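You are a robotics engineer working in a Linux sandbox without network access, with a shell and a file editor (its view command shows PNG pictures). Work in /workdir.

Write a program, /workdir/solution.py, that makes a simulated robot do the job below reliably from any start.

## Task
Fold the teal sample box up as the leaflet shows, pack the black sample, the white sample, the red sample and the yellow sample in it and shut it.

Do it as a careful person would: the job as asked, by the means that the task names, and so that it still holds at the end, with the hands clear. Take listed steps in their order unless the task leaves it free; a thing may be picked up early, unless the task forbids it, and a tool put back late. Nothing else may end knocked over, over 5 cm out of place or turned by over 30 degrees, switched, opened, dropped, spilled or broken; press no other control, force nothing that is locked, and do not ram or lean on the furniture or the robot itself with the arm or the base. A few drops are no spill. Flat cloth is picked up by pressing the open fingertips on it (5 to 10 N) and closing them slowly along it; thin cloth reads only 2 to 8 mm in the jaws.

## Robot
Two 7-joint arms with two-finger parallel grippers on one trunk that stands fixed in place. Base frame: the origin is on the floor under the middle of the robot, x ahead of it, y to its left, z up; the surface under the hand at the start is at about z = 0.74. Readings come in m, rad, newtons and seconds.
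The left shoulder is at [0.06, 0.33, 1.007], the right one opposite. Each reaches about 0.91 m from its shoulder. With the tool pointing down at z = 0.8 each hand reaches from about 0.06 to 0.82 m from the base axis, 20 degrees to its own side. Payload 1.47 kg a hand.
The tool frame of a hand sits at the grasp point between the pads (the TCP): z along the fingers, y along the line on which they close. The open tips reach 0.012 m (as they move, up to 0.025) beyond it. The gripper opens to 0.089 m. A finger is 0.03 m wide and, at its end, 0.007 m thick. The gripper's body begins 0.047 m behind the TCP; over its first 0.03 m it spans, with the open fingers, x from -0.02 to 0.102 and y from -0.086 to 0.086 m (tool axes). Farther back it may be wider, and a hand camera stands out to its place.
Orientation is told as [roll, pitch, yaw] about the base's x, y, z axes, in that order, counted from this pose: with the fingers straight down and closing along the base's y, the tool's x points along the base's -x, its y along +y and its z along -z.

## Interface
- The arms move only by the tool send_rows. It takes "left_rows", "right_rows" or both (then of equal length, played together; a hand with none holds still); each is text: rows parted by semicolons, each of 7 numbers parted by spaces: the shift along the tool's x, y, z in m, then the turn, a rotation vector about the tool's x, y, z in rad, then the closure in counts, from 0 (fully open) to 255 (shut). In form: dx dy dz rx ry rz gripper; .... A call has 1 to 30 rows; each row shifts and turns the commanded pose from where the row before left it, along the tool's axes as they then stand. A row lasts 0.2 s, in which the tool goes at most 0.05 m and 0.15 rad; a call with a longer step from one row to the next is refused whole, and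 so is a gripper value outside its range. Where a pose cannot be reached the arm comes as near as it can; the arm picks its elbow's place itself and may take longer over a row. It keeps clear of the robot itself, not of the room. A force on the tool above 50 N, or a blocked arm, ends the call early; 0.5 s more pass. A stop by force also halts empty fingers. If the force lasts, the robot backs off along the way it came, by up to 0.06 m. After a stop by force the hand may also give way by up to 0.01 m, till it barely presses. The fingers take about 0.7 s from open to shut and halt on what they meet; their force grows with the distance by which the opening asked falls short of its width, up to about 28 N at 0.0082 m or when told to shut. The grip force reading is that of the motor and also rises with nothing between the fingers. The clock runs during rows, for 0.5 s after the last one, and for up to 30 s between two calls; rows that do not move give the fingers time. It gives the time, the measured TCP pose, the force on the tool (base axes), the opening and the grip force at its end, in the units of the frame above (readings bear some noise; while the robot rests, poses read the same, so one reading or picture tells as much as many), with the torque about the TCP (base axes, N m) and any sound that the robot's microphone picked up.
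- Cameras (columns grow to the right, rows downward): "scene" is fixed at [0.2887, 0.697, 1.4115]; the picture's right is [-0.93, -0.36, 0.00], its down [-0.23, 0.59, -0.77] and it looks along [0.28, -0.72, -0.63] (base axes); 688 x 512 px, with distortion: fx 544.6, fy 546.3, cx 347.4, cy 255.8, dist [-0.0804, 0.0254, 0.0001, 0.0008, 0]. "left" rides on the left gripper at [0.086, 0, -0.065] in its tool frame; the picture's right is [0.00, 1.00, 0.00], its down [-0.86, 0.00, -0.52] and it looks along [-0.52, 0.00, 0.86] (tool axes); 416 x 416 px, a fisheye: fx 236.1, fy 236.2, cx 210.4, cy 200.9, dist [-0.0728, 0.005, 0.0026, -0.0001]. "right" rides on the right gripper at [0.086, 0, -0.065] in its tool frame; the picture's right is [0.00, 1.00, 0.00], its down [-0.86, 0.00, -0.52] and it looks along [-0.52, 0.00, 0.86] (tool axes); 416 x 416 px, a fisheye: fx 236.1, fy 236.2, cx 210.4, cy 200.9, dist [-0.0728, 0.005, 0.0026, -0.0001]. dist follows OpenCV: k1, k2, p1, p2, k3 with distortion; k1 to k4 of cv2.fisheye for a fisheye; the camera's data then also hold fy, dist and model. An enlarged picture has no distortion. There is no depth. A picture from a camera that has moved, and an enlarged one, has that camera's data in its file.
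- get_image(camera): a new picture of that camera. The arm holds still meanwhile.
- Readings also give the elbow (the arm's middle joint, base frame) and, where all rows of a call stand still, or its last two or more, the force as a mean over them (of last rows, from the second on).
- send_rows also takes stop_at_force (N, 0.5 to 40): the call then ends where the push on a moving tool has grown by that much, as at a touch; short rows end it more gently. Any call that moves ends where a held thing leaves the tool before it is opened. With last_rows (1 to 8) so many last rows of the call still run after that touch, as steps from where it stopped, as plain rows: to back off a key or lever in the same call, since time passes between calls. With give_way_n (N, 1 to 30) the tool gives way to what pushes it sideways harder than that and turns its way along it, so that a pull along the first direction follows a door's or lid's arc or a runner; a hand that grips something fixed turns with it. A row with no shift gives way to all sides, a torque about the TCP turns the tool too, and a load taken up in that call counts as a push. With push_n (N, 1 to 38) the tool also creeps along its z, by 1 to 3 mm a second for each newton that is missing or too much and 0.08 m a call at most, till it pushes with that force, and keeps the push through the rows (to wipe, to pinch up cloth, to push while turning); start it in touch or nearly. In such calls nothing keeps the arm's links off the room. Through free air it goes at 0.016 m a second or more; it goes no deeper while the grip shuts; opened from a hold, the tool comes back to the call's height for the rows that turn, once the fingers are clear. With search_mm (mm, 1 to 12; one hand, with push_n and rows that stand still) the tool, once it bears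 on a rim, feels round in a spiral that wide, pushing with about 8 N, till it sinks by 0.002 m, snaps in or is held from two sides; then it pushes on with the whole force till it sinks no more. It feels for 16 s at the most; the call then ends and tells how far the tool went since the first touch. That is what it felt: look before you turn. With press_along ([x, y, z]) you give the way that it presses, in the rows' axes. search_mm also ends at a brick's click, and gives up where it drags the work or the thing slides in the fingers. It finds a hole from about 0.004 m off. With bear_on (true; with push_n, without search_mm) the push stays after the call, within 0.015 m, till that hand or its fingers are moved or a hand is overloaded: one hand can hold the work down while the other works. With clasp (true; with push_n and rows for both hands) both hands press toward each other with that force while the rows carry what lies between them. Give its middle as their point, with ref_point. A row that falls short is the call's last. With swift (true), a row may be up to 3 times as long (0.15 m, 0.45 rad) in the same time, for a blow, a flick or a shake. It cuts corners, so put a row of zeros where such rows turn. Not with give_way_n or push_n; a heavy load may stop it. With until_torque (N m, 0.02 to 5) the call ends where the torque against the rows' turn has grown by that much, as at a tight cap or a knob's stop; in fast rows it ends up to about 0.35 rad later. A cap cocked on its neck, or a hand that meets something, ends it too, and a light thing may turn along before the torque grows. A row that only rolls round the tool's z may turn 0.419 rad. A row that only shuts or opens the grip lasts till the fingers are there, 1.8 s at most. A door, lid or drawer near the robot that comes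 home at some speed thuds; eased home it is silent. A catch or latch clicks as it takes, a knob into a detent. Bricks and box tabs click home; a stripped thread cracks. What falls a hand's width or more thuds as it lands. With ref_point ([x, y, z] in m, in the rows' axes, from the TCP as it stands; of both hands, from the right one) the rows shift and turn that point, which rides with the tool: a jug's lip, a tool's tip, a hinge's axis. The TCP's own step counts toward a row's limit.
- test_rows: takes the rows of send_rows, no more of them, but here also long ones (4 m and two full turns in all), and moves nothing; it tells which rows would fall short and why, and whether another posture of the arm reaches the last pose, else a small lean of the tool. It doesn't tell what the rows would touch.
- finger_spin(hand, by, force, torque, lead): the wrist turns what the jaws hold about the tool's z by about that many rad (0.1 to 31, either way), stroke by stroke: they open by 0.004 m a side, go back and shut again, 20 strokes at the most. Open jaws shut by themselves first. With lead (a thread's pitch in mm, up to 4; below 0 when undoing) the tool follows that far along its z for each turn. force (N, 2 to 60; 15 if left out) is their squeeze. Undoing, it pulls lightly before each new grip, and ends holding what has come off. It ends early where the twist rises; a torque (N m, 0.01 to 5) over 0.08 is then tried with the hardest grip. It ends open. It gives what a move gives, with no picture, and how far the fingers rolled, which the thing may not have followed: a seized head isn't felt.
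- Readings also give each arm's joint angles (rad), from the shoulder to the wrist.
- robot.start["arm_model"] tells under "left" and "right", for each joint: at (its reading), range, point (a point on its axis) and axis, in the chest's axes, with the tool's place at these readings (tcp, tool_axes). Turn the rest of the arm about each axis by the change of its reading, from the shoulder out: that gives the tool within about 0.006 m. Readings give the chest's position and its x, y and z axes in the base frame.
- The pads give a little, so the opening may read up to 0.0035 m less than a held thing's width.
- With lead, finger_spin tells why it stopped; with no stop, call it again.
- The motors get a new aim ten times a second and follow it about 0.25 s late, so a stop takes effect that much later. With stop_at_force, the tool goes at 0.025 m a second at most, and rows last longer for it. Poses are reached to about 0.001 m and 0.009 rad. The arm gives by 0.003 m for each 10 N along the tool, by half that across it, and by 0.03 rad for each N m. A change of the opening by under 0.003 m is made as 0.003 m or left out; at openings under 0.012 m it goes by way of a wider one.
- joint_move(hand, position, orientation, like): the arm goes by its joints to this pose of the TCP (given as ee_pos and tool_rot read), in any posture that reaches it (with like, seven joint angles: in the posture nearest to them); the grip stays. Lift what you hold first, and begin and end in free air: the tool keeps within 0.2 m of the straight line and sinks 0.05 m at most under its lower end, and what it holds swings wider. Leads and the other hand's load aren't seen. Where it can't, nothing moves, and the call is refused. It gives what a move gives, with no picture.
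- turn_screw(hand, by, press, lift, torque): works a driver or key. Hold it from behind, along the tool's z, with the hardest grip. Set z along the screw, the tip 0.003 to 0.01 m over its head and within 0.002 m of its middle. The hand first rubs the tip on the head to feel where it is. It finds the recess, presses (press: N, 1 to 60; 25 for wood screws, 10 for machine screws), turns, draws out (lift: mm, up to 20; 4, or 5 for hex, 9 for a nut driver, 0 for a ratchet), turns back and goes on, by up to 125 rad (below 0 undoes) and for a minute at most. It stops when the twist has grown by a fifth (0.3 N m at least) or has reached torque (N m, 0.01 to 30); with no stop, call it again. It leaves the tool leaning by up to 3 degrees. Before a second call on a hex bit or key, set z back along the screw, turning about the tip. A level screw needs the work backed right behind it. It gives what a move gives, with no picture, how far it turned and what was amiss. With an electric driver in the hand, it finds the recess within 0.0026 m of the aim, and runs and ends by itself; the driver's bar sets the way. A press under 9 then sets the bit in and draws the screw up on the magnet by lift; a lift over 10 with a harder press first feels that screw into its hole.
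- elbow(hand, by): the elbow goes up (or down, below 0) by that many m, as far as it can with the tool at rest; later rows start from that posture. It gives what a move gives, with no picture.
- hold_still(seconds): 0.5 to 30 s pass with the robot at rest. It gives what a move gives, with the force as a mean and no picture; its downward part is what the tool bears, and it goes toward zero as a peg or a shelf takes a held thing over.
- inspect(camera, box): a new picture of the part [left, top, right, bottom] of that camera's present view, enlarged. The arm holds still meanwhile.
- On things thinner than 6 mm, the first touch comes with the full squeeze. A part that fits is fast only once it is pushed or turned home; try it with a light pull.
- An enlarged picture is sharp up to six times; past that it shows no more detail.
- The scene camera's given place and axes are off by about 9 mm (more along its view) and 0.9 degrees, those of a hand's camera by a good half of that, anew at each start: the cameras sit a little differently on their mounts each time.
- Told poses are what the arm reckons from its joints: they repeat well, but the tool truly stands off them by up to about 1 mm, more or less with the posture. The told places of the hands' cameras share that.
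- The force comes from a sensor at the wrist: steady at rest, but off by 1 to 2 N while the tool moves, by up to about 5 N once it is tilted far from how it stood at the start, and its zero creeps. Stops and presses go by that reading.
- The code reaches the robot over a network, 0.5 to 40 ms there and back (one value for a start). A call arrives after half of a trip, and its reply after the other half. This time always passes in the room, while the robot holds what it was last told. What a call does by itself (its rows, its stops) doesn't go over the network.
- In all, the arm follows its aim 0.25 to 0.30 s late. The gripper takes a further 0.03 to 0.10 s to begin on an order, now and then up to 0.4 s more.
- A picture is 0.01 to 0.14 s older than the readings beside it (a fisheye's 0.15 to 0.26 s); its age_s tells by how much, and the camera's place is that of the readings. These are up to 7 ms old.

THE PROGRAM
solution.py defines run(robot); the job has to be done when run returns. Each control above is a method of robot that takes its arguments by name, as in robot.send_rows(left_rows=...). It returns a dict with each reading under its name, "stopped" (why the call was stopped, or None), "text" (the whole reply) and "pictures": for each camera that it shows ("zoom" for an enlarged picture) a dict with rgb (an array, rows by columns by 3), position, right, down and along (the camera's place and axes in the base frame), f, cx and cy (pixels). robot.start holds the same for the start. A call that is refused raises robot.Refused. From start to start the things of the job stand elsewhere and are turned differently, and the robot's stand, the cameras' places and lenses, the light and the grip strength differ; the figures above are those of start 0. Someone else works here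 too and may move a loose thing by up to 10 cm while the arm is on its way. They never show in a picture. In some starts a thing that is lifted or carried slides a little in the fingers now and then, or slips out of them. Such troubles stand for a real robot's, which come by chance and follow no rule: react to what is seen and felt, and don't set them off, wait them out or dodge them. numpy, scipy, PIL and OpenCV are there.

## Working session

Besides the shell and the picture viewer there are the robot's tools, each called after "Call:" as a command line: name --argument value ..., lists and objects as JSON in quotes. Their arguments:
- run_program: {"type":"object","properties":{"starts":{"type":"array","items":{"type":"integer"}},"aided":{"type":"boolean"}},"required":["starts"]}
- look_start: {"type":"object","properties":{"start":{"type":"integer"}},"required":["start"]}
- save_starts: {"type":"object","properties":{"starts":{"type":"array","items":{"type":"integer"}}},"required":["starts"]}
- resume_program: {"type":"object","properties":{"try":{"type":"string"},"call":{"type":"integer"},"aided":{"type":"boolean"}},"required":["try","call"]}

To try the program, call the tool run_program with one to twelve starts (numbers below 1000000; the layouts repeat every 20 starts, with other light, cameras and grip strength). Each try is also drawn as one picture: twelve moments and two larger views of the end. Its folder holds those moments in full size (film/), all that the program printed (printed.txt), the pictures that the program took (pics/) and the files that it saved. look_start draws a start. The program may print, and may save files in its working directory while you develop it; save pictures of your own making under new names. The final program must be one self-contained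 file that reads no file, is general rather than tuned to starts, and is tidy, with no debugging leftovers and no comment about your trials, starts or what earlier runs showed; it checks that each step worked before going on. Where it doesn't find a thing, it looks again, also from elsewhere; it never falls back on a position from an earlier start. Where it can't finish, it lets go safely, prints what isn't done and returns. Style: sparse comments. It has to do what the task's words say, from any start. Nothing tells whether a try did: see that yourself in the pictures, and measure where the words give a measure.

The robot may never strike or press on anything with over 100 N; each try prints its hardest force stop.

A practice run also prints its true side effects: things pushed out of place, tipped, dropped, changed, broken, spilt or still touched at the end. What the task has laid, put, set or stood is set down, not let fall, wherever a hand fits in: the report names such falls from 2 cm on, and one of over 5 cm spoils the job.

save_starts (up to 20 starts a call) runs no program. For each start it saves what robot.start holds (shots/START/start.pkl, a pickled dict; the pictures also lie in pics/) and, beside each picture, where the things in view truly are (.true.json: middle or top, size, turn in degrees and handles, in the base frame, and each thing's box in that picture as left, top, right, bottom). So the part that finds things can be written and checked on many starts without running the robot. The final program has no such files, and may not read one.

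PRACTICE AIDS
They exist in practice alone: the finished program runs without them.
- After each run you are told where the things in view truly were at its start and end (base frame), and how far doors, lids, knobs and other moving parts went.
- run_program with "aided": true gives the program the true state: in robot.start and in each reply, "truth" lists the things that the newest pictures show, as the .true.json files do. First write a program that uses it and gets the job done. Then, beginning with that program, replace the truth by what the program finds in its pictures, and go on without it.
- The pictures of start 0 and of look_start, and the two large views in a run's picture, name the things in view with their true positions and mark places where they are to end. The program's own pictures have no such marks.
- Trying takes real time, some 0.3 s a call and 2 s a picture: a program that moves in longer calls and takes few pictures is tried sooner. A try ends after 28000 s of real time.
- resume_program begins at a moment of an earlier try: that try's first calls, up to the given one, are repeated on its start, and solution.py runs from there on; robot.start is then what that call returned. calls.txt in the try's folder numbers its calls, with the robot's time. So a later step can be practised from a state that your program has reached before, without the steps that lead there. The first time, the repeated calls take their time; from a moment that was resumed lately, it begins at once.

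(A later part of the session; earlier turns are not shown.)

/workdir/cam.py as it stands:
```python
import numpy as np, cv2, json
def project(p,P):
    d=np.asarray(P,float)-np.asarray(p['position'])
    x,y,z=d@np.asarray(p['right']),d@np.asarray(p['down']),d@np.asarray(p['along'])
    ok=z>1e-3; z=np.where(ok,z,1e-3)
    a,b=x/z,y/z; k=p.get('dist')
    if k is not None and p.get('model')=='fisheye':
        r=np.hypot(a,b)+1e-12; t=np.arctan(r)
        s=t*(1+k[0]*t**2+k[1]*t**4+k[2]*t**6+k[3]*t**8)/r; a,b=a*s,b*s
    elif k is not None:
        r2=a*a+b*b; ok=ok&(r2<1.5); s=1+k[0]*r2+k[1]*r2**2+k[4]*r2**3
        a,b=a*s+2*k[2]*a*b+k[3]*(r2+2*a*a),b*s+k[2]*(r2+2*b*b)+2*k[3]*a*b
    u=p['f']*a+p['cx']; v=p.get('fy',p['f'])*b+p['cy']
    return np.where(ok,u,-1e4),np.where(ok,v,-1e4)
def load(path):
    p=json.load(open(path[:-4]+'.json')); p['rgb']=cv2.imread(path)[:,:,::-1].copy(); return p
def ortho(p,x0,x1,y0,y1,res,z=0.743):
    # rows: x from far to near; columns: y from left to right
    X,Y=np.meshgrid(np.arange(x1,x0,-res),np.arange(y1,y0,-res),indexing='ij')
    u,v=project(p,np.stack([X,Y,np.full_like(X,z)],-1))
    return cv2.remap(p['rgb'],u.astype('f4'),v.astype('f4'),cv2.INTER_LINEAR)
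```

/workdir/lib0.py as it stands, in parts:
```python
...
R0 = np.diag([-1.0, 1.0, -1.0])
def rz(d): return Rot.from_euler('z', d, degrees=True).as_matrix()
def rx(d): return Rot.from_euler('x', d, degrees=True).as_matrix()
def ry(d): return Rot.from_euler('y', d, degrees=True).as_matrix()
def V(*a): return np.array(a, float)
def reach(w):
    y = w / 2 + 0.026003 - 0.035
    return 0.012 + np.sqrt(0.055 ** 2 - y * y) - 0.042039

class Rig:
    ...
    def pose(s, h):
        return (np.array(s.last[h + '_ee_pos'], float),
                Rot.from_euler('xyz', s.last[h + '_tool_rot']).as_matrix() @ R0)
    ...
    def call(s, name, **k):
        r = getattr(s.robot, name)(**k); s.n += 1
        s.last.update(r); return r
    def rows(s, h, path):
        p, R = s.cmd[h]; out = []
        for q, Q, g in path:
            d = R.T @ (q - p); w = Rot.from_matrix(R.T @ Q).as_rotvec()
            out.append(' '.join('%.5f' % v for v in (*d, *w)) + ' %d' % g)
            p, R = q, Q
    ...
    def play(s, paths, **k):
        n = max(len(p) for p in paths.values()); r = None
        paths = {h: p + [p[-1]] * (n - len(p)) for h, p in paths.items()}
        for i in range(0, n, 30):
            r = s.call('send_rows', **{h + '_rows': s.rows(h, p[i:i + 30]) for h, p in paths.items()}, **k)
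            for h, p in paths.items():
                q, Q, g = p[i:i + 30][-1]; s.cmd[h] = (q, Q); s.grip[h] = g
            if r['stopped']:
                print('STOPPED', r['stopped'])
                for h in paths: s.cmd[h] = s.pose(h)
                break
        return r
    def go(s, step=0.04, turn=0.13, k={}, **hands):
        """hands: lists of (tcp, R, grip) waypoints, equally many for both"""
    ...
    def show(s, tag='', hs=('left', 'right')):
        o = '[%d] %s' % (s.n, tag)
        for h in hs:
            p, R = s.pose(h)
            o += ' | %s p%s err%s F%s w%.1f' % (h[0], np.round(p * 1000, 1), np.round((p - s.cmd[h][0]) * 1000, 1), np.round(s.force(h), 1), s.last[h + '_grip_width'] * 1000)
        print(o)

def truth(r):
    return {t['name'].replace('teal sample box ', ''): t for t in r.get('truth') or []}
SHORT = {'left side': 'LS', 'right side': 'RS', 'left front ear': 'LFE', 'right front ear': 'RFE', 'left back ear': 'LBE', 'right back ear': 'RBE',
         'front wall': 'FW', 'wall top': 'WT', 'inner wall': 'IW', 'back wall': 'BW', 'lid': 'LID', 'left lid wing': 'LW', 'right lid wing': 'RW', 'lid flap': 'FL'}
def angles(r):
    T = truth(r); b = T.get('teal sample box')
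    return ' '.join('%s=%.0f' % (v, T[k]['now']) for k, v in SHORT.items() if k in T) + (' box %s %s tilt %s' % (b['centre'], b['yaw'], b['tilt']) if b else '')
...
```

View /workdir/runs/003_start7/film.png

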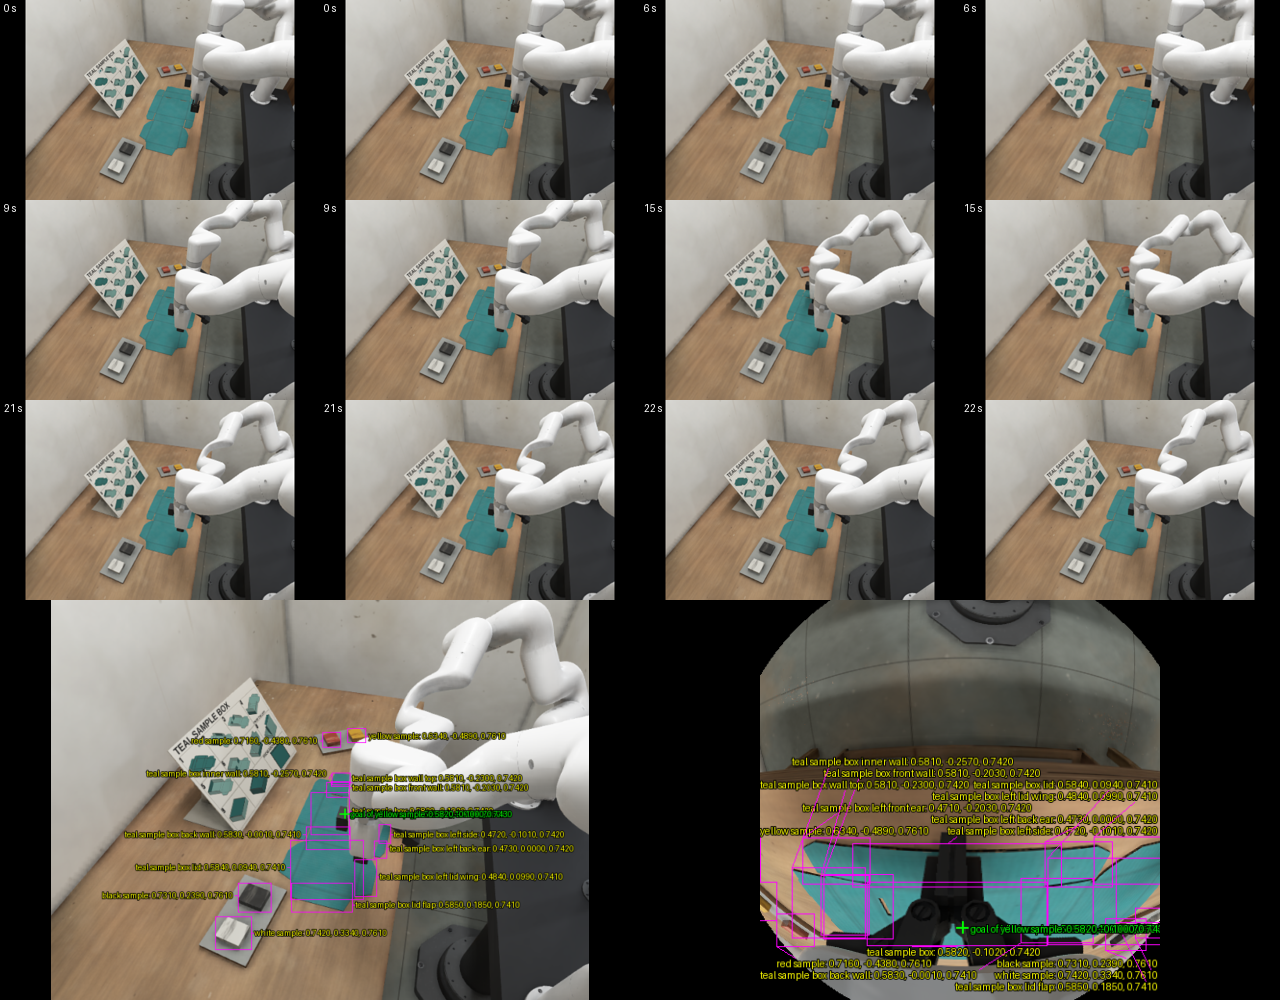

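```bash
cd /workdir; cat >> lib0.py <<'EOF'
TZ = 0.740
PIV = {'back wall': (0, 76.5), 'front wall': (0, -76.5), 'left back ear': (-111, 73.2), 'left front ear': (-111, -73.2), 'right back ear': (111, 73.2), 'right front ear': (111, -73.2),
       'left lid wing': (-82, 196.2), 'right lid wing': (82, 196.2), 'left side': (-86.3, 0), 'right side': (86.3, 0), 'lid': (0, 124.6), 'lid flap': (0, 267.7), 'wall top': (0, -124.5), 'inner wall': (0, -131.3)}
class Frame:
    def __init__(s, x, y, yaw): s.o = V(x, y, TZ); s.yaw = yaw; s.R = rz(yaw)
    def p(s, x, y, z): return s.o + s.R @ V(x, y, z) / 1000
    def inv(s, p): return s.R.T @ (np.asarray(p) - s.o) * 1000
    def tip(s, x, y, z, Q, w=0.0):
        R = s.R @ Q @ R0
        return tip(s.p(x, y, z), R, 255 if w <= 0 else int(round((88.9 - w) / 0.351)), w / 1000)
def true_frame(r):
    T = truth(r); A = [(0, 0)]; B = [T['teal sample box']['centre'][:2]]
    for k, v in PIV.items():
        if k in T and abs(T[k]['pivot'][2] - 0.7415) < 0.0011 and (abs(T[k]['now']) < 2 or k in ('left side', 'right side', 'front wall', 'back wall')): A.append(v); B.append(T[k]['pivot'][:2])
    A = np.array(A) / 1000; B = np.array(B); a = A - A.mean(0); b = B - B.mean(0)
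    yaw = np.degrees(np.arctan2((a[:, 0] * b[:, 1] - a[:, 1] * b[:, 0]).sum(), (a * b).sum()))
    o = B.mean(0) - rz(yaw)[:2, :2] @ A.mean(0)
    return Frame(o[0], o[1], yaw)
EOF
cat > e2.py <<'EOF'
def run(robot):
    g = Rig(robot); B = true_frame(robot.start); print(B.o, B.yaw)
    QL = rx(-25); I = np.eye(3)
    g.go(left=B.tip(20, 55, 60, QL), right=B.tip(-165, -30, 60, I))
    g.go(left=B.tip(20, 55, 10, QL), right=B.tip(-160, -30, 8, I)); g.show()
    g.go(left=B.tip(20, 55, 2, QL), right=B.tip(-155, -30, 0.5, I), step=0.004); g.show('hold')
    for x in (-151, -150, -149, -148.5):
        r = g.go(right=B.tip(x, -30, 0.5, I)); g.show('push %s' % x)
    def arc(a, rad=47.3): return B.tip(-86.3 - rad * np.cos(np.radians(a)) - 15, -30, 0.5 + rad * np.sin(np.radians(a)), I)
    for a in (5, 10, 20, 30, 45):
        r = g.go(right=arc(a), step=0.003); g.show('arc %s' % a, ('right',)); print(angles(r))
    r = g.go(right=B.tip(-160, -30, 30, I), step=0.01); print('released', angles(r))
    g.go(right=B.tip(-165, -30, 5, I))
    for x in (-140, -125, -110, -101):
        r = g.go(right=B.tip(x, -30, 20, I), step=0.005); g.show('in %s' % x, ('right',)); print(angles(r))
    r = g.go(right=B.tip(-160, -30, 20, I), step=0.01); print('released', angles(r))
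    r = g.call('hold_still', seconds=5); print('5s', angles(r))
    g.go(right=B.tip(-101, -30, 25, I), step=0.01)
    for x in (-90, -80, -70):
        r = g.go(right=B.tip(x, -30, 25, I), step=0.005); g.show('in %s' % x, ('right',)); print(angles(r))
        r = g.go(right=B.tip(-160, -30, 25, I), step=0.01); print('released', angles(r))
    r = g.call('hold_still', seconds=20); print('20s', angles(r))
EOF
cat lib0.py e2.py > solution.py
```

```text
(no output)
```

Call:
run_program --starts '[7]' --aided true

```text
start 7: the program ran to its end; ended at 66 s after 28 calls; force stops 0; side effects: sample box is still touched; picture: runs/004_start7/film.png
truly, at the start (base frame, m): teal sample box middle [0.582, -0.102, 0.741], turned -1.0 degrees; black sample middle [0.731, 0.239, 0.761], turned -7.0 degrees; teal sample box inside top [0.582, -0.1, 0.743], turned -1.0 degrees; white sample middle [0.742, 0.334, 0.761], turned -7.0 degrees; red sample middle [0.716, -0.438, 0.761], turned 122.0 degrees; yellow sample middle [0.634, -0.489, 0.761], turned 122.0 degrees; teal sample box left lid wing middle [0.484, 0.098, 0.741], turned to 0.0 degrees (shut 90.0, open 0.0); teal sample box left back ear middle [0.473, -0.001, 0.741], turned to 0.0 degrees (shut 90.0, open 0.0); teal sample box lid middle [0.584, 0.094, 0.741], turned to 0.0 degrees (shut 90.0, open 0.0); teal sample box left front ear middle [0.471, -0.203, 0.741], turned to -0.0 degrees (shut 90.0, open 0.0); teal sample box back wall middle [0.583, -0.001, 0.741], turned to -0.0 degrees (shut 90.0, open 0.0); teal sample box lid flap middle [0.585, 0.185, 0.741], turned to 0.0 degrees (shut 90.0, open 0.0); teal sample box left side middle [0.472, -0.101, 0.741], turned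 to 0.0 degrees (shut 90.0, open 0.0); teal sample box inner wall middle [0.581, -0.257, 0.741], turned to 0.0 degrees (shut 90.0, open 0.0); teal sample box wall top middle [0.581, -0.23, 0.741], turned to -0.0 degrees (shut 90.0, open 0.0); teal sample box front wall middle [0.581, -0.203, 0.741], turned to -0.0 degrees (shut 90.0, open 0.0)
truly, at the end (base frame, m): teal sample box middle [0.583, -0.102, 0.741], turned 0.0 degrees; black sample middle [0.731, 0.239, 0.761], turned -7.0 degrees; teal sample box inside top [0.583, -0.1, 0.743], turned 0.0 degrees; white sample middle [0.742, 0.334, 0.761], turned -7.0 degrees; red sample middle [0.716, -0.438, 0.761], turned 122.0 degrees; yellow sample middle [0.634, -0.489, 0.761], turned 122.0 degrees; teal sample box back wall middle [0.583, -0.001, 0.741], turned to 0.0 degrees (shut 90.0, open 0.0); teal sample box left side middle [0.472, -0.101, 0.742], turned to 1.4 degrees (shut 90.0, open 0.0); teal sample box right back ear middle [0.694, -0.002, 0.741], turned to 0.0 degrees (shut 90.0, open 0.0); teal sample box left front ear middle [0.471, -0.203, 0.742], turned to -0.0 degrees (shut 90.0, open 0.0); teal sample box right side middle [0.693, -0.102, 0.741], turned to 0.0 degrees (shut 90.0, open 0.0); teal sample box lid middle [0.584, 0.095, 0.741], turned to -0.0 degrees (shut 90.0, open 0.0); teal sample box left back ear middle [0.473, -0.001, 0.742], turned to -0.0 degrees (shut 90.0, open 0.0); teal sample box right lid wing middle [0.684, 0.097, 0.741], turned to 0.0 degrees (shut 90.0, open 0.0); teal sample box front wall middle [0.582, -0.202, 0.741], turned to -0.0 degrees (shut 90.0, open 0.0); teal sample box left lid wing middle [0.484, 0.099, 0.741], turned to 0.0 degrees (shut 90.0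, open 0.0)
truly, parts that move: teal sample box left lid wing turns from 90 (shut) to 0 (open) degrees: 0 at the start, 0 to 0 on the way, 0 at the end; teal sample box left back ear turns from 90 (shut) to 0 (open) degrees: 0 at the start, 0 to 0 on the way, -0 at the end; teal sample box lid turns from 90 (shut) to 0 (open) degrees: 0 at the start, 0 to 0 on the way, -0 at the end; teal sample box left front ear turns from 90 (shut) to 0 (open) degrees: -0 at the start, -0 to -0 on the way, -0 at the end; teal sample box back wall turns from 90 (shut) to 0 (open) degrees: -0 at the start, -0 to -0 on the way, 0 at the end; teal sample box lid flap turns from 90 (shut) to 0 (open) degrees: 0 at the start, 0 to 0 on the way, 0 at the end; teal sample box left side turns from 90 (shut) to 0 (open) degrees: 0 at the start, 0 to 1.4 on the way, 1.4 at the end; teal sample box inner wall turns from 90 (shut) to 0 (open) degrees: 0 at the start, 0 to 0 on the way, -0 at the end
 0.0 tilt 0
[10] arc 20 | r p[ 436.3 -130.8  781.3] err[ 0.2 -0.5  0.4] F[ 0.  -0.1 -0.1] w0.0
LS=1 RS=0 LFE=0 LBE=0 RBE=0 FW=0 WT=-0 BW=0 LID=-0 RW=0 box [0.583, -0.102, 0.741] 0.0 tilt 0
[11] arc 30 | r p[ 439.7 -130.7  788.7] err[ 0.1 -0.4  0.3] F[-0.1  0.1 -0.2] w0.0
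LS=1 RS=0 LFE=0 LBE=0 RBE=0 FW=0 WT=-0 BW=0 LID=-0 RW=0 box [0.583, -0.102, 0.741] 0.0 tilt 0
[12] arc 45 | r p[ 447.4 -130.9  799.1] err[ 0.3 -0.5  0.9] F[ 0.   0.1 -0.2] w0.0
LS=1 RS=0 LFE=0 LBE=0 RBE=0 FW=0 WT=-0 BW=0 LID=-0 RW=0 box [0.583, -0.102, 0.741] 0.0 tilt 0
released LS=1 RS=0 LFE=0 LBE=0 RBE=0 FW=0 BW=0 LID=-0 LW=0 RW=0 box [0.583, -0.101, 0.741] 0.0 tilt 0
[15] in -140 | r p[ 442.6 -130.5  785.3] err[ 0.7 -0.1  1.1] F[-0.1  0.1 -0.4] w0.0
LS=1 RS=0 LFE=0 LBE=0 RBE=0 FW=0 WT=-0 BW=0 LID=-0 RW=0 box [0.582, -0.101, 0.741] 0.0 tilt 0
[16] in -125 | r p[ 456.9 -130.9  785. ] err[ 0.  -0.4  0.8] F[ 0.2  0.2 -0.1] w0.0
LS=1 RS=0 LFE=0 LBE=0 RBE=0 FW=0 WT=-0 BW=0 LID=-0 RW=0 box [0.582, -0.101, 0.741] 0.0 tilt 0
[17] in -110 | r p[ 472.4 -131.   784.2] err[ 0.5 -0.3 -0. ] F[ 0.   0.3 -0.2] w0.0
LS=1 RS=0 LFE=0 LBE=0 RBE=0 FW=0 WT=-0 BW=0 LID=-0 RW=0 box [0.582, -0.101, 0.741] 0.0 tilt 0
[18] in -101 | r p[ 480.9 -131.3  784.6] err[ 0.  -0.5  0.4] F[ 0.5 -0.1  0.1] w0.0
LS=1 RS=0 LFE=0 LBE=0 RBE=0 FW=0 WT=-0 BW=0 LID=-0 RW=0 box [0.582, -0.101, 0.741] 0.0 tilt 0
released LS=1 RS=0 LFE=0 LBE=0 RBE=0 FW=0 BW=0 LID=-0 LW=0 RW=0 box [0.582, -0.101, 0.741] 0.0 tilt 0
5s LS=1 RS=0 LFE=0 LBE=0 RBE=0 FW=0 BW=0 LID=-0 LW=0 RW=0 box [0.582, -0.101, 0.741] 0.0 tilt 0
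[22] in -90 | r p[ 491.8 -130.9  789.5] err[-0.1 -0.   0.3] F[-0.4  0.4  0.2] w0.0
LS=1 RS=0 LFE=0 LBE=0 RBE=0 FW=0 WT=-0 BW=0 LID=-0 RW=0 box [0.582, -0.101, 0.741] 0.0 tilt 0
released LS=1 RS=0 LFE=-0 LBE=0 RBE=0 FW=0 BW=0 LID=-0 LW=0 RW=0 box [0.582, -0.101, 0.741] 0.0 tilt 0
[24] in -80 | r p[ 501.5 -131.1  789.9] err[-0.4 -0.1  0.7] F[-0.2  0.1 -0.2] w0.0
LS=1 RS=0 LFE=-0 LBE=0 RBE=0 FW=0 WT=-0 IW=-0 BW=0 LID=-0 box [0.582, -0.101, 0.741] 0.0 tilt 0
released LS=1 RS=0 LFE=-0 LBE=0 RBE=0 FW=0 BW=0 LID=-0 LW=0 RW=0 box [0.583, -0.102, 0.741] 0.0 tilt 0
[26] in -70 | r p[ 511.2 -131.2  789.5] err[-0.7 -0.1  0.3] F[ 0.1  0.1 -0.2] w0.0
LS=1 RS=0 LFE=-0 LBE=0 RBE=0 FW=0 WT=-0 IW=-0 BW=0 LID=-0 box [0.583, -0.102, 0.741] 0.0 tilt 0
released LS=1 RS=0 LFE=-0 LBE=-0 RBE=0 FW=0 BW=0 LID=-0 LW=0 RW=0 box [0.583, -0.102, 0.741] 0.0 tilt 0
20s LS=1 RS=0 LFE=-0 LBE=-0 RBE=0 FW=-0 BW=0 LID=-0 LW=0 RW=0 box [0.583, -0.102, 0.741] 0.0 tilt 0
```

```bash
cd /workdir; head -12 runs/004_start7/printed.txt | cut -c1-220; ls runs/004_start7/film
```

```text
[ 0.58217247 -0.10178647  0.74      ] -0.5825585599901119
[2]  | l p[602.8 -36.5 771.4] err[-0.   0.3 -0.6] F[0.2 0.3 0.3] w0.0 | r p[ 422.2 -130.2  772.1] err[ 0.3 -0.  -0.1] F[ 0.   0.  -0.2] w0.0
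[3] hold | l p[603.2 -37.5 766.3] err[ 0.4 -0.7  2.3] F[ 0.7 -0.1  2.9] w0.0 | r p[ 426.5 -130.1  765.1] err[-0.4  0.1  0.4] F[0.1 0.2 0. ] w0.0
[4] push -151 | l p[603.2 -37.5 766.3] err[ 0.4 -0.7  2.3] F[ 1.  -0.3  3.2] w0.0 | r p[ 430.4 -130.4  765.2] err[-0.5 -0.2  0.5] F[0. 0. 0.] w0.0
[5] push -150 | l p[603.1 -37.4 766.3] err[ 0.3 -0.6  2.3] F[ 1.  -0.4  3.2] w0.0 | r p[ 431.2 -130.   765.3] err[-0.7  0.3  0.6] F[ 0.   0.  -0.3] w0.0
[6] push -149 | l p[603.1 -37.4 766.3] err[ 0.3 -0.6  2.3] F[ 1.  -0.2  3.2] w0.0 | r p[ 432.5 -131.   765.1] err[-0.4 -0.7  0.4] F[-0.1  0.   0.1] w0.0
[7] push -148.5 | l p[603.2 -37.4 766.3] err[ 0.4 -0.6  2.3] F[ 0.9 -0.1  3.3] w0.0 | r p[ 432.6 -130.7  765. ] err[-0.8 -0.4  0.3] F[-1.9 -0.4  0.3] w0.0
[8] arc 5 | r p[ 433.4 -130.9  769.5] err[-0.1 -0.6  0.7] F[-0.2  0.   0. ] w0.0
LS=1 RS=0 LFE=0 LBE=0 RBE=0 FW=0 WT=-0 BW=0 LID=-0 RW=0 box [0.583, -0.102, 0.741] 0.0 tilt 0
[9] arc 10 | r p[ 434.  -130.4  772.7] err[ 0.  -0.1 -0.2] F[-0.2  0.   0. ] w0.0
LS=1 RS=0 LFE=0 LBE=0 RBE=0 FW=0 WT=-0 BW=0 LID=-0 RW=0 box [0.583, -0.102, 0.741] 0.0 tilt 0
[10] arc 20 | r p[ 436.3 -130.8  781.3] err[ 0.2 -0.5  0.4] F[ 0.  -0.1 -0.1] w0.0
00_0s.png
01_5s.png
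02_10s.png
03_10s.png
04_17s.png
05_27s.png
06_32s.png
07_38s.png
08_45s.png
09_45s.png
10_66s.png
11_66s.png
```

```bash
cd /workdir; sed -n '2,14p' cam.py >> lib0.py; cat >> lib0.py <<'EOF'
def zoom(g, P, half=0.05, cam='scene', p=None):
    p = p or g.robot.start['pictures']['scene']
    u, v = project(p, P); s = p['f'] * half / np.linalg.norm(np.asarray(P) - p['position'])
    H, W = p['rgb'].shape[:2]
    return g.call('inspect', camera=cam, box=[int(max(0, u - s * W / H)), int(max(0, v - s)), int(min(W, u + s * W / H)), int(min(H, v + s))])
EOF
cat > e3.py <<'EOF'
def run(robot):
    g = Rig(robot); B = true_frame(robot.start); print(B.o, B.yaw)
    cam = robot.start['pictures']['scene']['position']
    P = V(0.6, 0.25, 1.1); d = (P - cam) / np.linalg.norm(P - cam)
    z = V(1, 0, 0); z = z - d * (z @ d); z /= np.linalg.norm(z)
    R = np.stack([d, np.cross(z, d), z], 1)
    g.go(left=(P, R, 255)); zoom(g, P - 0.02 * z, 0.05); zoom(g, P - 0.08 * z, 0.12)
    g.go(left=(P, R, 0)); zoom(g, P - 0.02 * z, 0.085)
    g.go(left=(P, R @ rz(-90), 255)); zoom(g, P - 0.02 * z, 0.05); zoom(g, P - 0.08 * z, 0.12); g.show()
    g.go(left=(V(0.5, 0.1, 0.95), R0, 255))
    QL = rx(-25); I = np.eye(3)
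    g.go(left=B.tip(20, 55, 60, QL), right=B.tip(-165, -30, 60, I))
    g.go(left=B.tip(20, 55, 7, QL), right=B.tip(-153, -30, 1, I)); g.show()
    Rl = g.cmd['left'][1]
    r = g.play({'left': [(*g.cmd['left'], 255)] * 10}, push_n=15, bear_on=True, press_along=list(Rl.T @ V(0, 0, -1))); g.show('bear'); print(r['text'].split('\n')[-2:])
    R = g.cmd['right'][1]; al = list(R.T @ B.R[:, 0])
    r = g.play({'right': [(*g.cmd['right'], 255)] * 8}, push_n=5, press_along=al); g.show('push'); print(r['text'].split('\n')[-2:])
    for i in range(5):
        g.cmd['right'] = g.pose('right')
        r = g.go(right=(g.cmd['right'][0] + V(0, 0, 0.005), R, 255), step=0.001, k=dict(push_n=5, press_along=al)); g.show('up'); print(angles(r))
EOF
cat lib0.py e3.py > solution.py
```

```text
(no output)
```

Call:
run_program --starts '[7]' --aided true

```text
start 7: the program ran to its end; ended at 30 s after 18 calls; force stops 0; side effects: sample box back is still touched; picture: runs/005_start7/film.png
truly, at the start (base frame, m): teal sample box middle [0.582, -0.102, 0.741], turned -1.0 degrees; black sample middle [0.731, 0.239, 0.761], turned -7.0 degrees; teal sample box inside top [0.582, -0.1, 0.743], turned -1.0 degrees; white sample middle [0.742, 0.334, 0.761], turned -7.0 degrees; red sample middle [0.716, -0.438, 0.761], turned 122.0 degrees; yellow sample middle [0.634, -0.489, 0.761], turned 122.0 degrees; teal sample box left lid wing middle [0.484, 0.098, 0.741], turned to 0.0 degrees (shut 90.0, open 0.0); teal sample box left back ear middle [0.473, -0.001, 0.741], turned to 0.0 degrees (shut 90.0, open 0.0); teal sample box lid middle [0.584, 0.094, 0.741], turned to 0.0 degrees (shut 90.0, open 0.0); teal sample box left front ear middle [0.471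, -0.203, 0.741], turned to -0.0 degrees (shut 90.0, open 0.0); teal sample box back wall middle [0.583, -0.001, 0.741], turned to -0.0 degrees (shut 90.0, open 0.0); teal sample box lid flap middle [0.585, 0.185, 0.741], turned to 0.0 degrees (shut 90.0, open 0.0); teal sample box left side middle [0.472, -0.101, 0.741], turned to 0.0 degrees (shut 90.0, open 0.0); teal sample box inner wall middle [0.581, -0.257, 0.741], turned to 0.0 degrees (shut 90.0, open 0.0); teal sample box wall top middle [0.581, -0.23, 0.741], turned to -0.0 degrees (shut 90.0, open 0.0); teal sample box front wall middle [0.581, -0.203, 0.741], turned to -0.0 degrees (shut 90.0, open 0.0)
truly, at the end (base frame, m): teal sample box middle [0.582, -0.102, 0.742], turned -1.0 degrees; black sample middle [0.731, 0.239, 0.761], turned -7.0 degrees; teal sample box inside top [0.582, -0.1, 0.743], turned -1.0 degrees; white sample middle [0.742, 0.334, 0.761], turned -7.0 degrees; red sample middle [0.716, -0.438, 0.761], turned 122.0 degrees; yellow sample middle [0.634, -0.489, 0.761], turned 122.0 degrees; teal sample box back wall middle [0.583, -0.001, 0.741], turned to -0.0 degrees (shut 90.0, open 0.0); teal sample box lid middle [0.584, 0.094, 0.742], turned to 0.1 degrees (shut 90.0, open 0.0); teal sample box left back ear middle [0.473, 0.0, 0.741], turned to 0.0 degrees (shut 90.0, open 0.0); teal sample box left side middle [0.472, -0.101, 0.741], turned to 0.0 degrees (shut 90.0, open 0.0); teal sample box left front ear middle [0.471, -0.203, 0.742], turned to -0.0 degrees (shut 90.0, open 0.0); teal sample box left lid wing middle [0.484, 0.098, 0.742], turned to 0.0 degrees (shut 90.0, open 0.0); teal sample box front wall middle [0.581, -0.203, 0.742], turned to -0.0 degrees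 (shut 90.0, open 0.0); teal sample box right back ear middle [0.694, -0.003, 0.742], turned to -0.0 degrees (shut 90.0, open 0.0); teal sample box wall top middle [0.581, -0.23, 0.742], turned to -0.0 degrees (shut 90.0, open 0.0); teal sample box right lid wing middle [0.685, 0.096, 0.742], turned to 0.0 degrees (shut 90.0, open 0.0)
truly, parts that move: teal sample box left lid wing turns from 90 (shut) to 0 (open) degrees: 0 at the start, 0 to 0 on the way, 0 at the end; teal sample box left back ear turns from 90 (shut) to 0 (open) degrees: 0 at the start, 0 to 0 on the way, 0 at the end; teal sample box lid turns from 90 (shut) to 0 (open) degrees: 0 at the start, 0 to 0.1 on the way, 0.1 at the end; teal sample box left front ear turns from 90 (shut) to 0 (open) degrees: -0 at the start, -0 to -0 on the way, -0 at the end; teal sample box back wall turns from 90 (shut) to 0 (open) degrees: -0 at the start, -0 to -0 on the way, -0 at the end; teal sample box lid flap turns from 90 (shut) to 0 (open) degrees: 0 at the start, 0 to 0 on the way, -0 at the end; teal sample box left side turns from 90 (shut) to 0 (open) degrees: 0 at the start, 0 to 0 on the way, 0 at the end; teal sample box inner wall turns from 90 (shut) to 0 (open) degrees: 0 at the start, 0 to 0 on the way, 0 at the end
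[ 0.58217247 -0.10178647  0.74      ] -0.5825585599901119
[8]  | l p[ 600.6  249.2 1099.1] err[ 0.6 -0.8 -0.9] F[ 1.4  0.9 -0.2] w0.0 | r p[ 433.7 -256.6 1023.3] err[ 0.  -0.1 -0.1] F[ 0.  -0.2 -0.3] w88.8
[11]  | l p[567.9  15.7 811.1] err[-34.9  52.5  42.1] F[ 0.1 -0.1  0. ] w0.0 | r p[ 431.5 -151.6  798.1] err[  2.6 -21.4  32.9] F[ 0.   0.  -0.2] w0.0
[12] bear | l p[568.   21.5 766.7] err[-34.8  58.3  -2.3] F[-2.9 -0.9 14.1] w0.0 | r p[ 431.2 -151.6  798.3] err[  2.3 -21.4  33.1] F[-0.1  0.1  0. ] w0.0
['chest position: [-0.0003, 0.0001, 1.0071]', 'chest axes: [[1.0, 0.0, 0.0003], [0.0, 1.0, 0.0], [-0.0003, 0.0, 1.0]]']
[13] push | l p[568.1  21.5 766.7] err[-34.7  58.3  -2.3] F[-3.4 -0.5 15.9] w0.0 | r p[ 447.6 -151.   798. ] err[ 18.7 -20.8  32.8] F[-0.2  0.1 -0.2] w0.0
['chest position: [-0.0003, 0.0001, 1.0071]', 'chest axes: [[1.0, 0.0, 0.0004], [0.0, 1.0, 0.0], [-0.0004, 0.0, 1.0]]']
[14] up | l p[568.1  21.5 766.7] err[-34.7  58.3  -2.3] F[-3.4 -0.5 16. ] w0.0 | r p[ 459.6 -151.5  802.9] err[12.  -0.5 -0.1] F[-0.2  0.2 -0.1] w0.0
LS=0 LFE=-0 LBE=0 RBE=-0 FW=-0 WT=-0 BW=-0 LID=0 LW=0 RW=0 box [0.582, -0.102, 0.742] -1.0 tilt 0
[15] up | l p[568.1  21.5 766.7] err[-34.7  58.3  -2.3] F[-3.4 -0.6 15.9] w0.0 | r p[ 472.3 -152.   808. ] err[12.7 -0.5  0.1] F[-0.1  0.3 -0.2] w0.0
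LS=0 LFE=-0 LBE=0 RBE=-0 FW=-0 WT=-0 BW=-0 LID=0 LW=0 RW=0 box [0.582, -0.102, 0.742] -1.0 tilt 0
[16] up | l p[568.1  21.5 766.7] err[-34.7  58.3  -2.3] F[-3.3 -0.5 16. ] w0.0 | r p[ 483.8 -152.1  812.8] err[11.5 -0.1 -0.2] F[-0.2  0.1 -0.3] w0.0
LS=0 LFE=-0 LBE=0 RBE=-0 FW=-0 WT=-0 BW=-0 LID=0 LW=0 RW=0 box [0.582, -0.102, 0.742] -1.0 tilt 0
[17] up | l p[568.1  21.5 766.7] err[-34.7  58.3  -2.3] F[-3.2 -0.6 15.8] w0.0 | r p[ 496.5 -151.9  817.5] err[12.7  0.2 -0.3] F[ 0.1  0.  -0.3] w0.0
LS=0 LFE=-0 LBE=0 RBE=-0 FW=-0 WT=-0 BW=-0 LID=0 LW=0 RW=0 box [0.582, -0.102, 0.742] -1.0 tilt 0
[18] up | l p[568.1  21.5 766.7] err[-34.7  58.3  -2.3] F[-3.2 -0.5 15.8] w0.0 | r p[ 508.7 -152.1  821.8] err[12.2 -0.2 -0.7] F[-0.3  0.  -0.1] w0.0
LS=0 LFE=-0 LBE=0 RBE=-0 FW=-0 WT=-0 BW=-0 LID=0 LW=0 RW=0 box [0.582, -0.102, 0.742] -1.0 tilt 0
```

```bash
cd /workdir; cat > mont.py <<'EOF'
import sys,glob
from PIL import Image, ImageDraw
# usage: mont.py out cols scale files...
out,cols,sc=sys.argv[1],int(sys.argv[2]),float(sys.argv[3]); fs=sys.argv[4:]
ims=[Image.open(f).convert('RGB') for f in fs]; ims=[i.resize((int(i.width*sc),int(i.height*sc)),Image.LANCZOS) for i in ims]
w=max(i.width for i in ims); h=max(i.height for i in ims)
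W=Image.new('RGB',(w*min(cols,len(ims)),h*((len(ims)+cols-1)//cols)))
for k,(i,f) in enumerate(zip(ims,fs)):
    ImageDraw.Draw(i).text((3,3),f.split('/')[-1],fill=(255,0,0)); W.paste(i,(w*(k%cols),h*(k//cols)))
W.save(out)
EOF
python3 mont.py v/m.png 3 0.9 runs/005_start7/pics/*zoom.png runs/005_start7/film/11*
```

```text
(no output)
```

View /workdir/v/m.png

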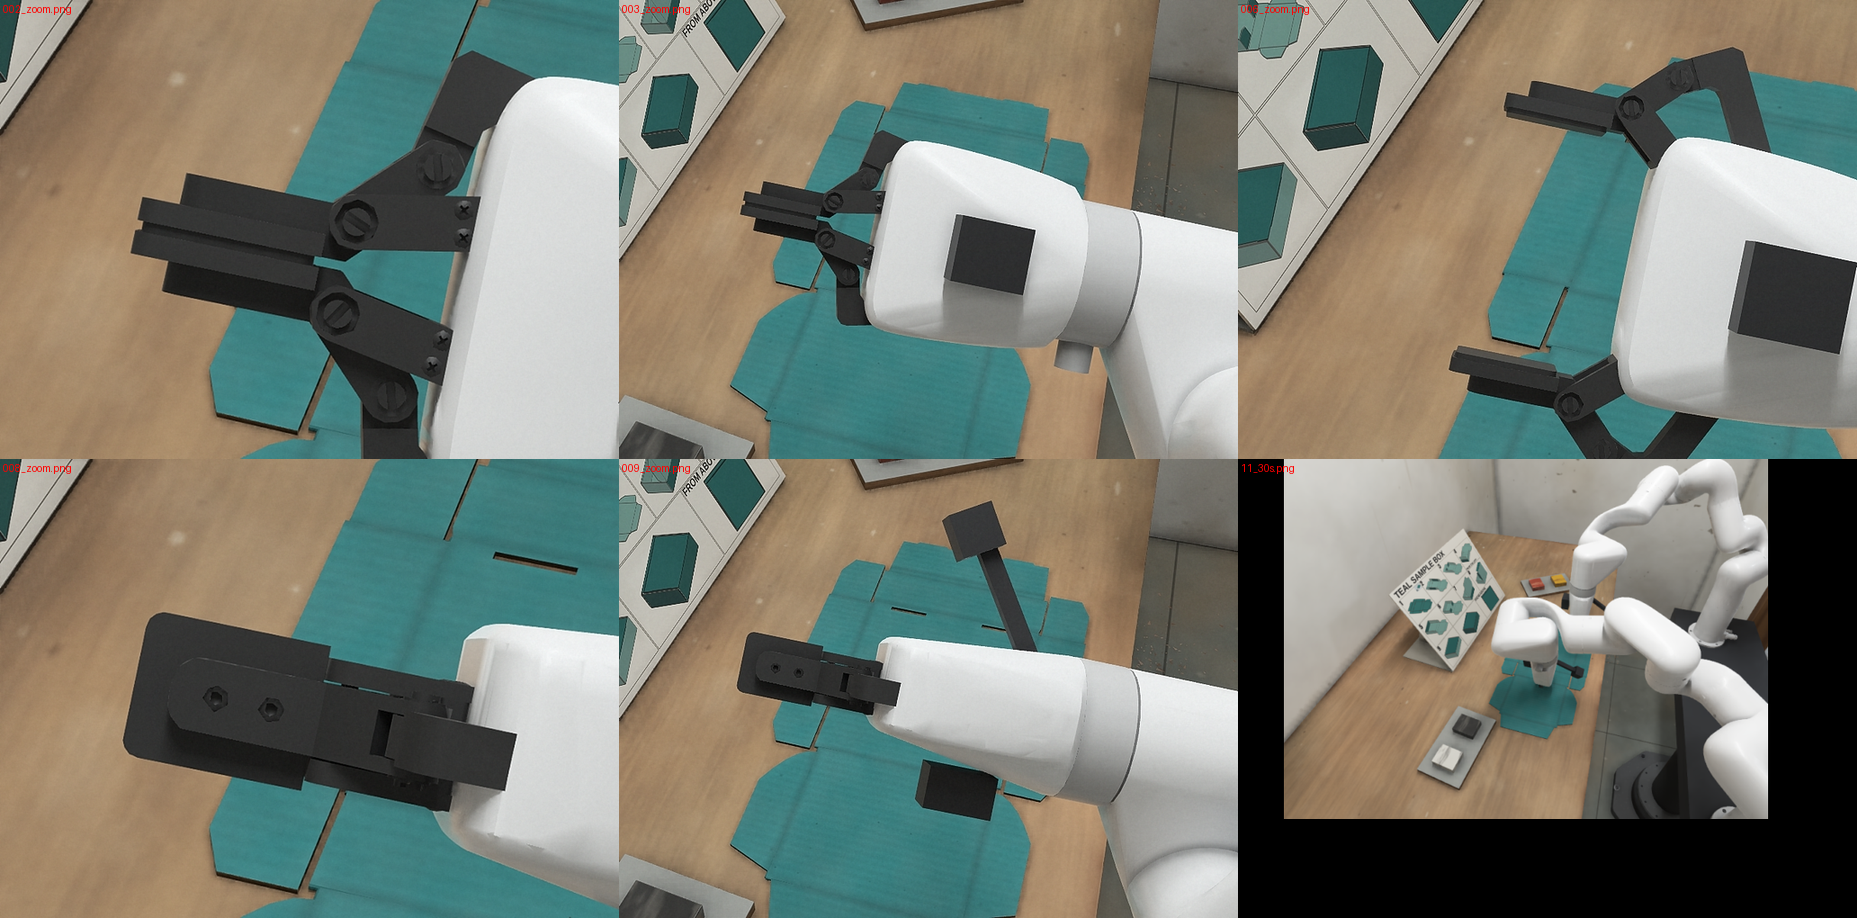

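```bash
cd /workdir; python3 - <<'EOF'
s=open('lib0.py').read()
s=s.replace("""        s.last.update(r); return r
""","""        s.last.update(r)
        for l in r['text'].split('\\n'):
            if name not in ('inspect', 'get_image') and not l.startswith(('left_', 'right_', 'chest', 'time', 'left joints allow', 'right joints allow', 'stopped in')) and l.strip(): print('  NOTE[%d]' % s.n, l[:300])
        return r
""")
s=s.replace("print('STOPPED', r['stopped'])","print('  STOP', r['stopped'][:90])")
open('lib0.py','w').write(s)
EOF
cat > e3.py <<'EOF'
def run(robot):
    g = Rig(robot); B = true_frame(robot.start)
    QL = rx(-25); I = np.eye(3)
    g.go(left=B.tip(20, 55, 60, QL), right=B.tip(-165, -30, 60, I))
    g.go(left=B.tip(20, 55, 7, QL), right=B.tip(-153, -30, 0.5, I)); g.show()
    Rl = g.cmd['left'][1]
    r = g.play({'left': [(*g.cmd['left'], 255)] * 10}, push_n=15, bear_on=True, press_along=list(Rl.T @ V(0, 0, -1))); g.show('bear')
    R = g.cmd['right'][1]; al = list(R.T @ B.R[:, 0])
    r = g.play({'right': [(*g.cmd['right'], 255)] * 8}, push_n=5, press_along=al); g.show('push')
    for i in range(5):
        g.cmd['right'] = g.pose('right')
        r = g.go(right=(g.cmd['right'][0] + V(0, 0, 0.005), R, 255), step=0.001, k=dict(push_n=5, press_along=al)); g.show('up', ['right']); print(angles(r)[:20])
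EOF
cat lib0.py e3.py > solution.py
```

```text
(no output)
```

Call:
run_program --starts '[7]' --aided true

```text
start 7: the program ran to its end; ended at 17 s after 9 calls; force stops 0; side effects: sample box is still touched; picture: runs/006_start7/film.png
truly, at the start (base frame, m): teal sample box middle [0.582, -0.102, 0.741], turned -1.0 degrees; black sample middle [0.731, 0.239, 0.761], turned -7.0 degrees; teal sample box inside top [0.582, -0.1, 0.743], turned -1.0 degrees; white sample middle [0.742, 0.334, 0.761], turned -7.0 degrees; red sample middle [0.716, -0.438, 0.761], turned 122.0 degrees; yellow sample middle [0.634, -0.489, 0.761], turned 122.0 degrees; teal sample box left lid wing middle [0.484, 0.098, 0.741], turned to 0.0 degrees (shut 90.0, open 0.0); teal sample box left back ear middle [0.473, -0.001, 0.741], turned to 0.0 degrees (shut 90.0, open 0.0); teal sample box lid middle [0.584, 0.094, 0.741], turned to 0.0 degrees (shut 90.0, open 0.0); teal sample box left front ear middle [0.471, -0.203, 0.741], turned to -0.0 degrees (shut 90.0, open 0.0); teal sample box back wall middle [0.583, -0.001, 0.741], turned to -0.0 degrees (shut 90.0, open 0.0); teal sample box lid flap middle [0.585, 0.185, 0.741], turned to 0.0 degrees (shut 90.0, open 0.0); teal sample box left side middle [0.472, -0.101, 0.741], turned to 0.0 degrees (shut 90.0, open 0.0); teal sample box inner wall middle [0.581, -0.257, 0.741], turned to 0.0 degrees (shut 90.0, open 0.0); teal sample box wall top middle [0.581, -0.23, 0.741], turned to -0.0 degrees (shut 90.0, open 0.0); teal sample box front wall middle [0.581, -0.203, 0.741], turned to -0.0 degrees (shut 90.0, open 0.0)
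truly, at the end (base frame, m): teal sample box middle [0.587, -0.104, 0.741], turned 0.0 degrees; black sample middle [0.731, 0.239, 0.761], turned -7.0 degrees; teal sample box inside top [0.587, -0.102, 0.743], turned 0.0 degrees; white sample middle [0.742, 0.334, 0.761], turned -7.0 degrees; red sample middle [0.716, -0.438, 0.761], turned 122.0 degrees; yellow sample middle [0.634, -0.489, 0.761], turned 122.0 degrees; teal sample box back wall middle [0.588, -0.003, 0.742], turned to 0.0 degrees (shut 90.0, open 0.0); teal sample box left side middle [0.476, -0.103, 0.742], turned to 0.7 degrees (shut 90.0, open 0.0); teal sample box left front ear middle [0.476, -0.205, 0.742], turned to 0.0 degrees (shut 90.0, open 0.0); teal sample box right back ear middle [0.698, -0.004, 0.742], turned to 0.0 degrees (shut 90.0, open 0.0); teal sample box right side middle [0.698, -0.104, 0.742], turned to 0.0 degrees (shut 90.0, open 0.0); teal sample box lid middle [0.588, 0.093, 0.742], turned to -0.0 degrees (shut 90.0, open 0.0); teal sample box left back ear middle [0.477, -0.003, 0.742], turned to 0.0 degrees (shut 90.0, open 0.0); teal sample box front wall middle [0.587, -0.204, 0.742], turned to 0.0 degrees (shut 90.0, open 0.0); teal sample box wall top middle [0.586, -0.232, 0.742], turned to -0.0 degrees (shut 90.0, open 0.0); teal sample box right lid wing middle [0.688, 0.095, 0.742], turned to 0.0 degrees (shut 90.0, open 0.0)
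truly, parts that move: teal sample box left lid wing turns from 90 (shut) to 0 (open) degrees: 0 at the start, 0 to 0 on the way, 0 at the end; teal sample box left back ear turns from 90 (shut) to 0 (open) degrees: 0 at the start, 0 to 0 on the way, 0 at the end; teal sample box lid turns from 90 (shut) to 0 (open) degrees: 0 at the start, 0 to 0 on the way, -0 at the end; teal sample box left front ear turns from 90 (shut) to 0 (open) degrees: -0 at the start, -0 to -0 on the way, 0 at the end; teal sample box back wall turns from 90 (shut) to 0 (open) degrees: -0 at the start, -0 to -0 on the way, 0 at the end; teal sample box lid flap turns from 90 (shut) to 0 (open) degrees: 0 at the start, 0 to 0 on the way, 0 at the end; teal sample box left side turns from 90 (shut) to 0 (open) degrees: 0 at the start, 0 to 3.9 on the way, 0.7 at the end; teal sample box inner wall turns from 90 (shut) to 0 (open) degrees: 0 at the start, 0 to 0 on the way, 0 at the end
[2]  | l p[603.4 -36.6 768.9] err[ 0.6  0.2 -0.1] F[0.1 0.3 0.4] w0.0 | r p[ 428.4 -130.8  764.6] err[-0.5 -0.6 -0.1] F[-0.2  0.1 -0.1] w0.0
[3] bear | l p[604.5 -38.1 765.2] err[ 1.7 -1.3 -3.8] F[-3.1  2.4 14.7] w0.0 | r p[ 428.1 -130.7  764.7] err[-0.8 -0.5 -0. ] F[-0.1 -0.1 -0.2] w0.0
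[4] push | l p[605.3 -38.1 765.3] err[ 2.5 -1.3 -3.7] F[-1.7  1.8 14. ] w0.0 | r p[ 435.9 -131.2  764.4] err[ 7.  -1.  -0.3] F[-5.2 -1.9  2.3] w0.0
[5] up | r p[ 437.  -130.9  768.1] err[ 1.1  0.3 -1.3] F[-3.6 -1.3 -1.4] w0.0
LS=4 RS=0 LFE=0 LBE=
[6] up | r p[ 443.8 -130.5  774.3] err[6.8 0.4 1.2] F[ 0.1  0.  -0.2] w0.0
LS=1 RS=0 LFE=0 LBE=
[7] up | r p[ 456.3 -130.7  778.9] err[12.5 -0.2 -0.4] F[ 0.1  0.1 -0.1] w0.0
LS=1 RS=0 LFE=0 LBE=
[8] up | r p[ 468.7 -130.8  784.3] err[12.4 -0.1  0.4] F[ 0.1  0.  -0.3] w0.0
LS=1 RS=0 LFE=0 LBE=
[9] up | r p[ 480.7 -130.7  788.4] err[12.   0.1 -0.9] F[-0.2  0.  -0.3] w0.0
LS=1 RS=0 LFE=0 LBE=
```

```bash
cd /workdir; cat >> lib0.py <<'EOF'
def pad(B, x, y, z, Q, w, side):
    """pose with the middle of one finger's inner end edge at the point; side = sign of that finger's tool y"""
    p, R, c = B.tip(x, y, z, Q, w)
    return (p - side * R[:, 1] * w / 2000, R, c)
def bear(g, h, n, rows=8):
    R = g.cmd[h][1]
    r = g.play({h: [(*g.cmd[h], g.grip[h])] * rows}, push_n=n, bear_on=True, press_along=list(R.T @ V(0, 0, -1)))
    g.cmd[h] = g.pose(h)
    return r
def ang(r, *ks):
    T = truth(r); inv = {v: k for k, v in SHORT.items()}
    return ' '.join('%s=%s' % (k, T[inv[k]]['now'] if inv[k] in T else '?') for k in ks)
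EOF
cat > e3.py <<'EOF'
def run(robot):
    g = Rig(robot); B = true_frame(robot.start)
    QL = rx(-25)
    Q = ry(-10) @ rz(-90)   # tool y along +x: the finger at -y is the outer one
    g.go(left=B.tip(30, 60, 60, QL), right=pad(B, -145, -30, 60, Q, 88.9, -1))
    g.go(left=B.tip(30, 60, 7, QL), right=pad(B, -138, -30, 4, Q, 88.9, -1)); g.show()
    bear(g, 'left', 20); g.show('bear')
    r = g.go(right=pad(B, -138, -30, -3, Q, 88.9, -1), step=0.001, k=dict(stop_at_force=2)); g.show('table', ['right'])
    B = true_frame(r)
    p, R = g.pose('right'); z0 = B.inv(p + R[:, 2] * reach(0.0889) - R[:, 1] * 0.04445)[2]; print(z0)
    r = g.go(right=pad(B, -130, -30, z0, Q, 88.9, -1), step=0.001, k=dict(stop_at_force=3)); g.show('edge', ['right'])
    p, R = g.pose('right'); x0 = B.inv(p + R[:, 2] * reach(0.0889) - R[:, 1] * 0.04445)[0]; print(x0)
    def arc(a, d): return pad(B, x0 + d + 48.4 * (1 - np.cos(np.radians(a))), -30, z0 + 48.4 * np.sin(np.radians(a)), Q, 88.9, -1)
    for a in (0, 3, 6, 10, 15, 20, 30, 40, 50):
        r = g.go(right=arc(a, 2), step=0.002); g.show('arc %s' % a + ' ' + ang(r, 'LS'), ('right',))
    r = g.go(right=pad(B, -160, -30, 30, Q, 88.9, -1), step=0.01); print('released', angles(r))
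EOF
cat lib0.py e3.py > solution.py
```

```text
(no output)
```

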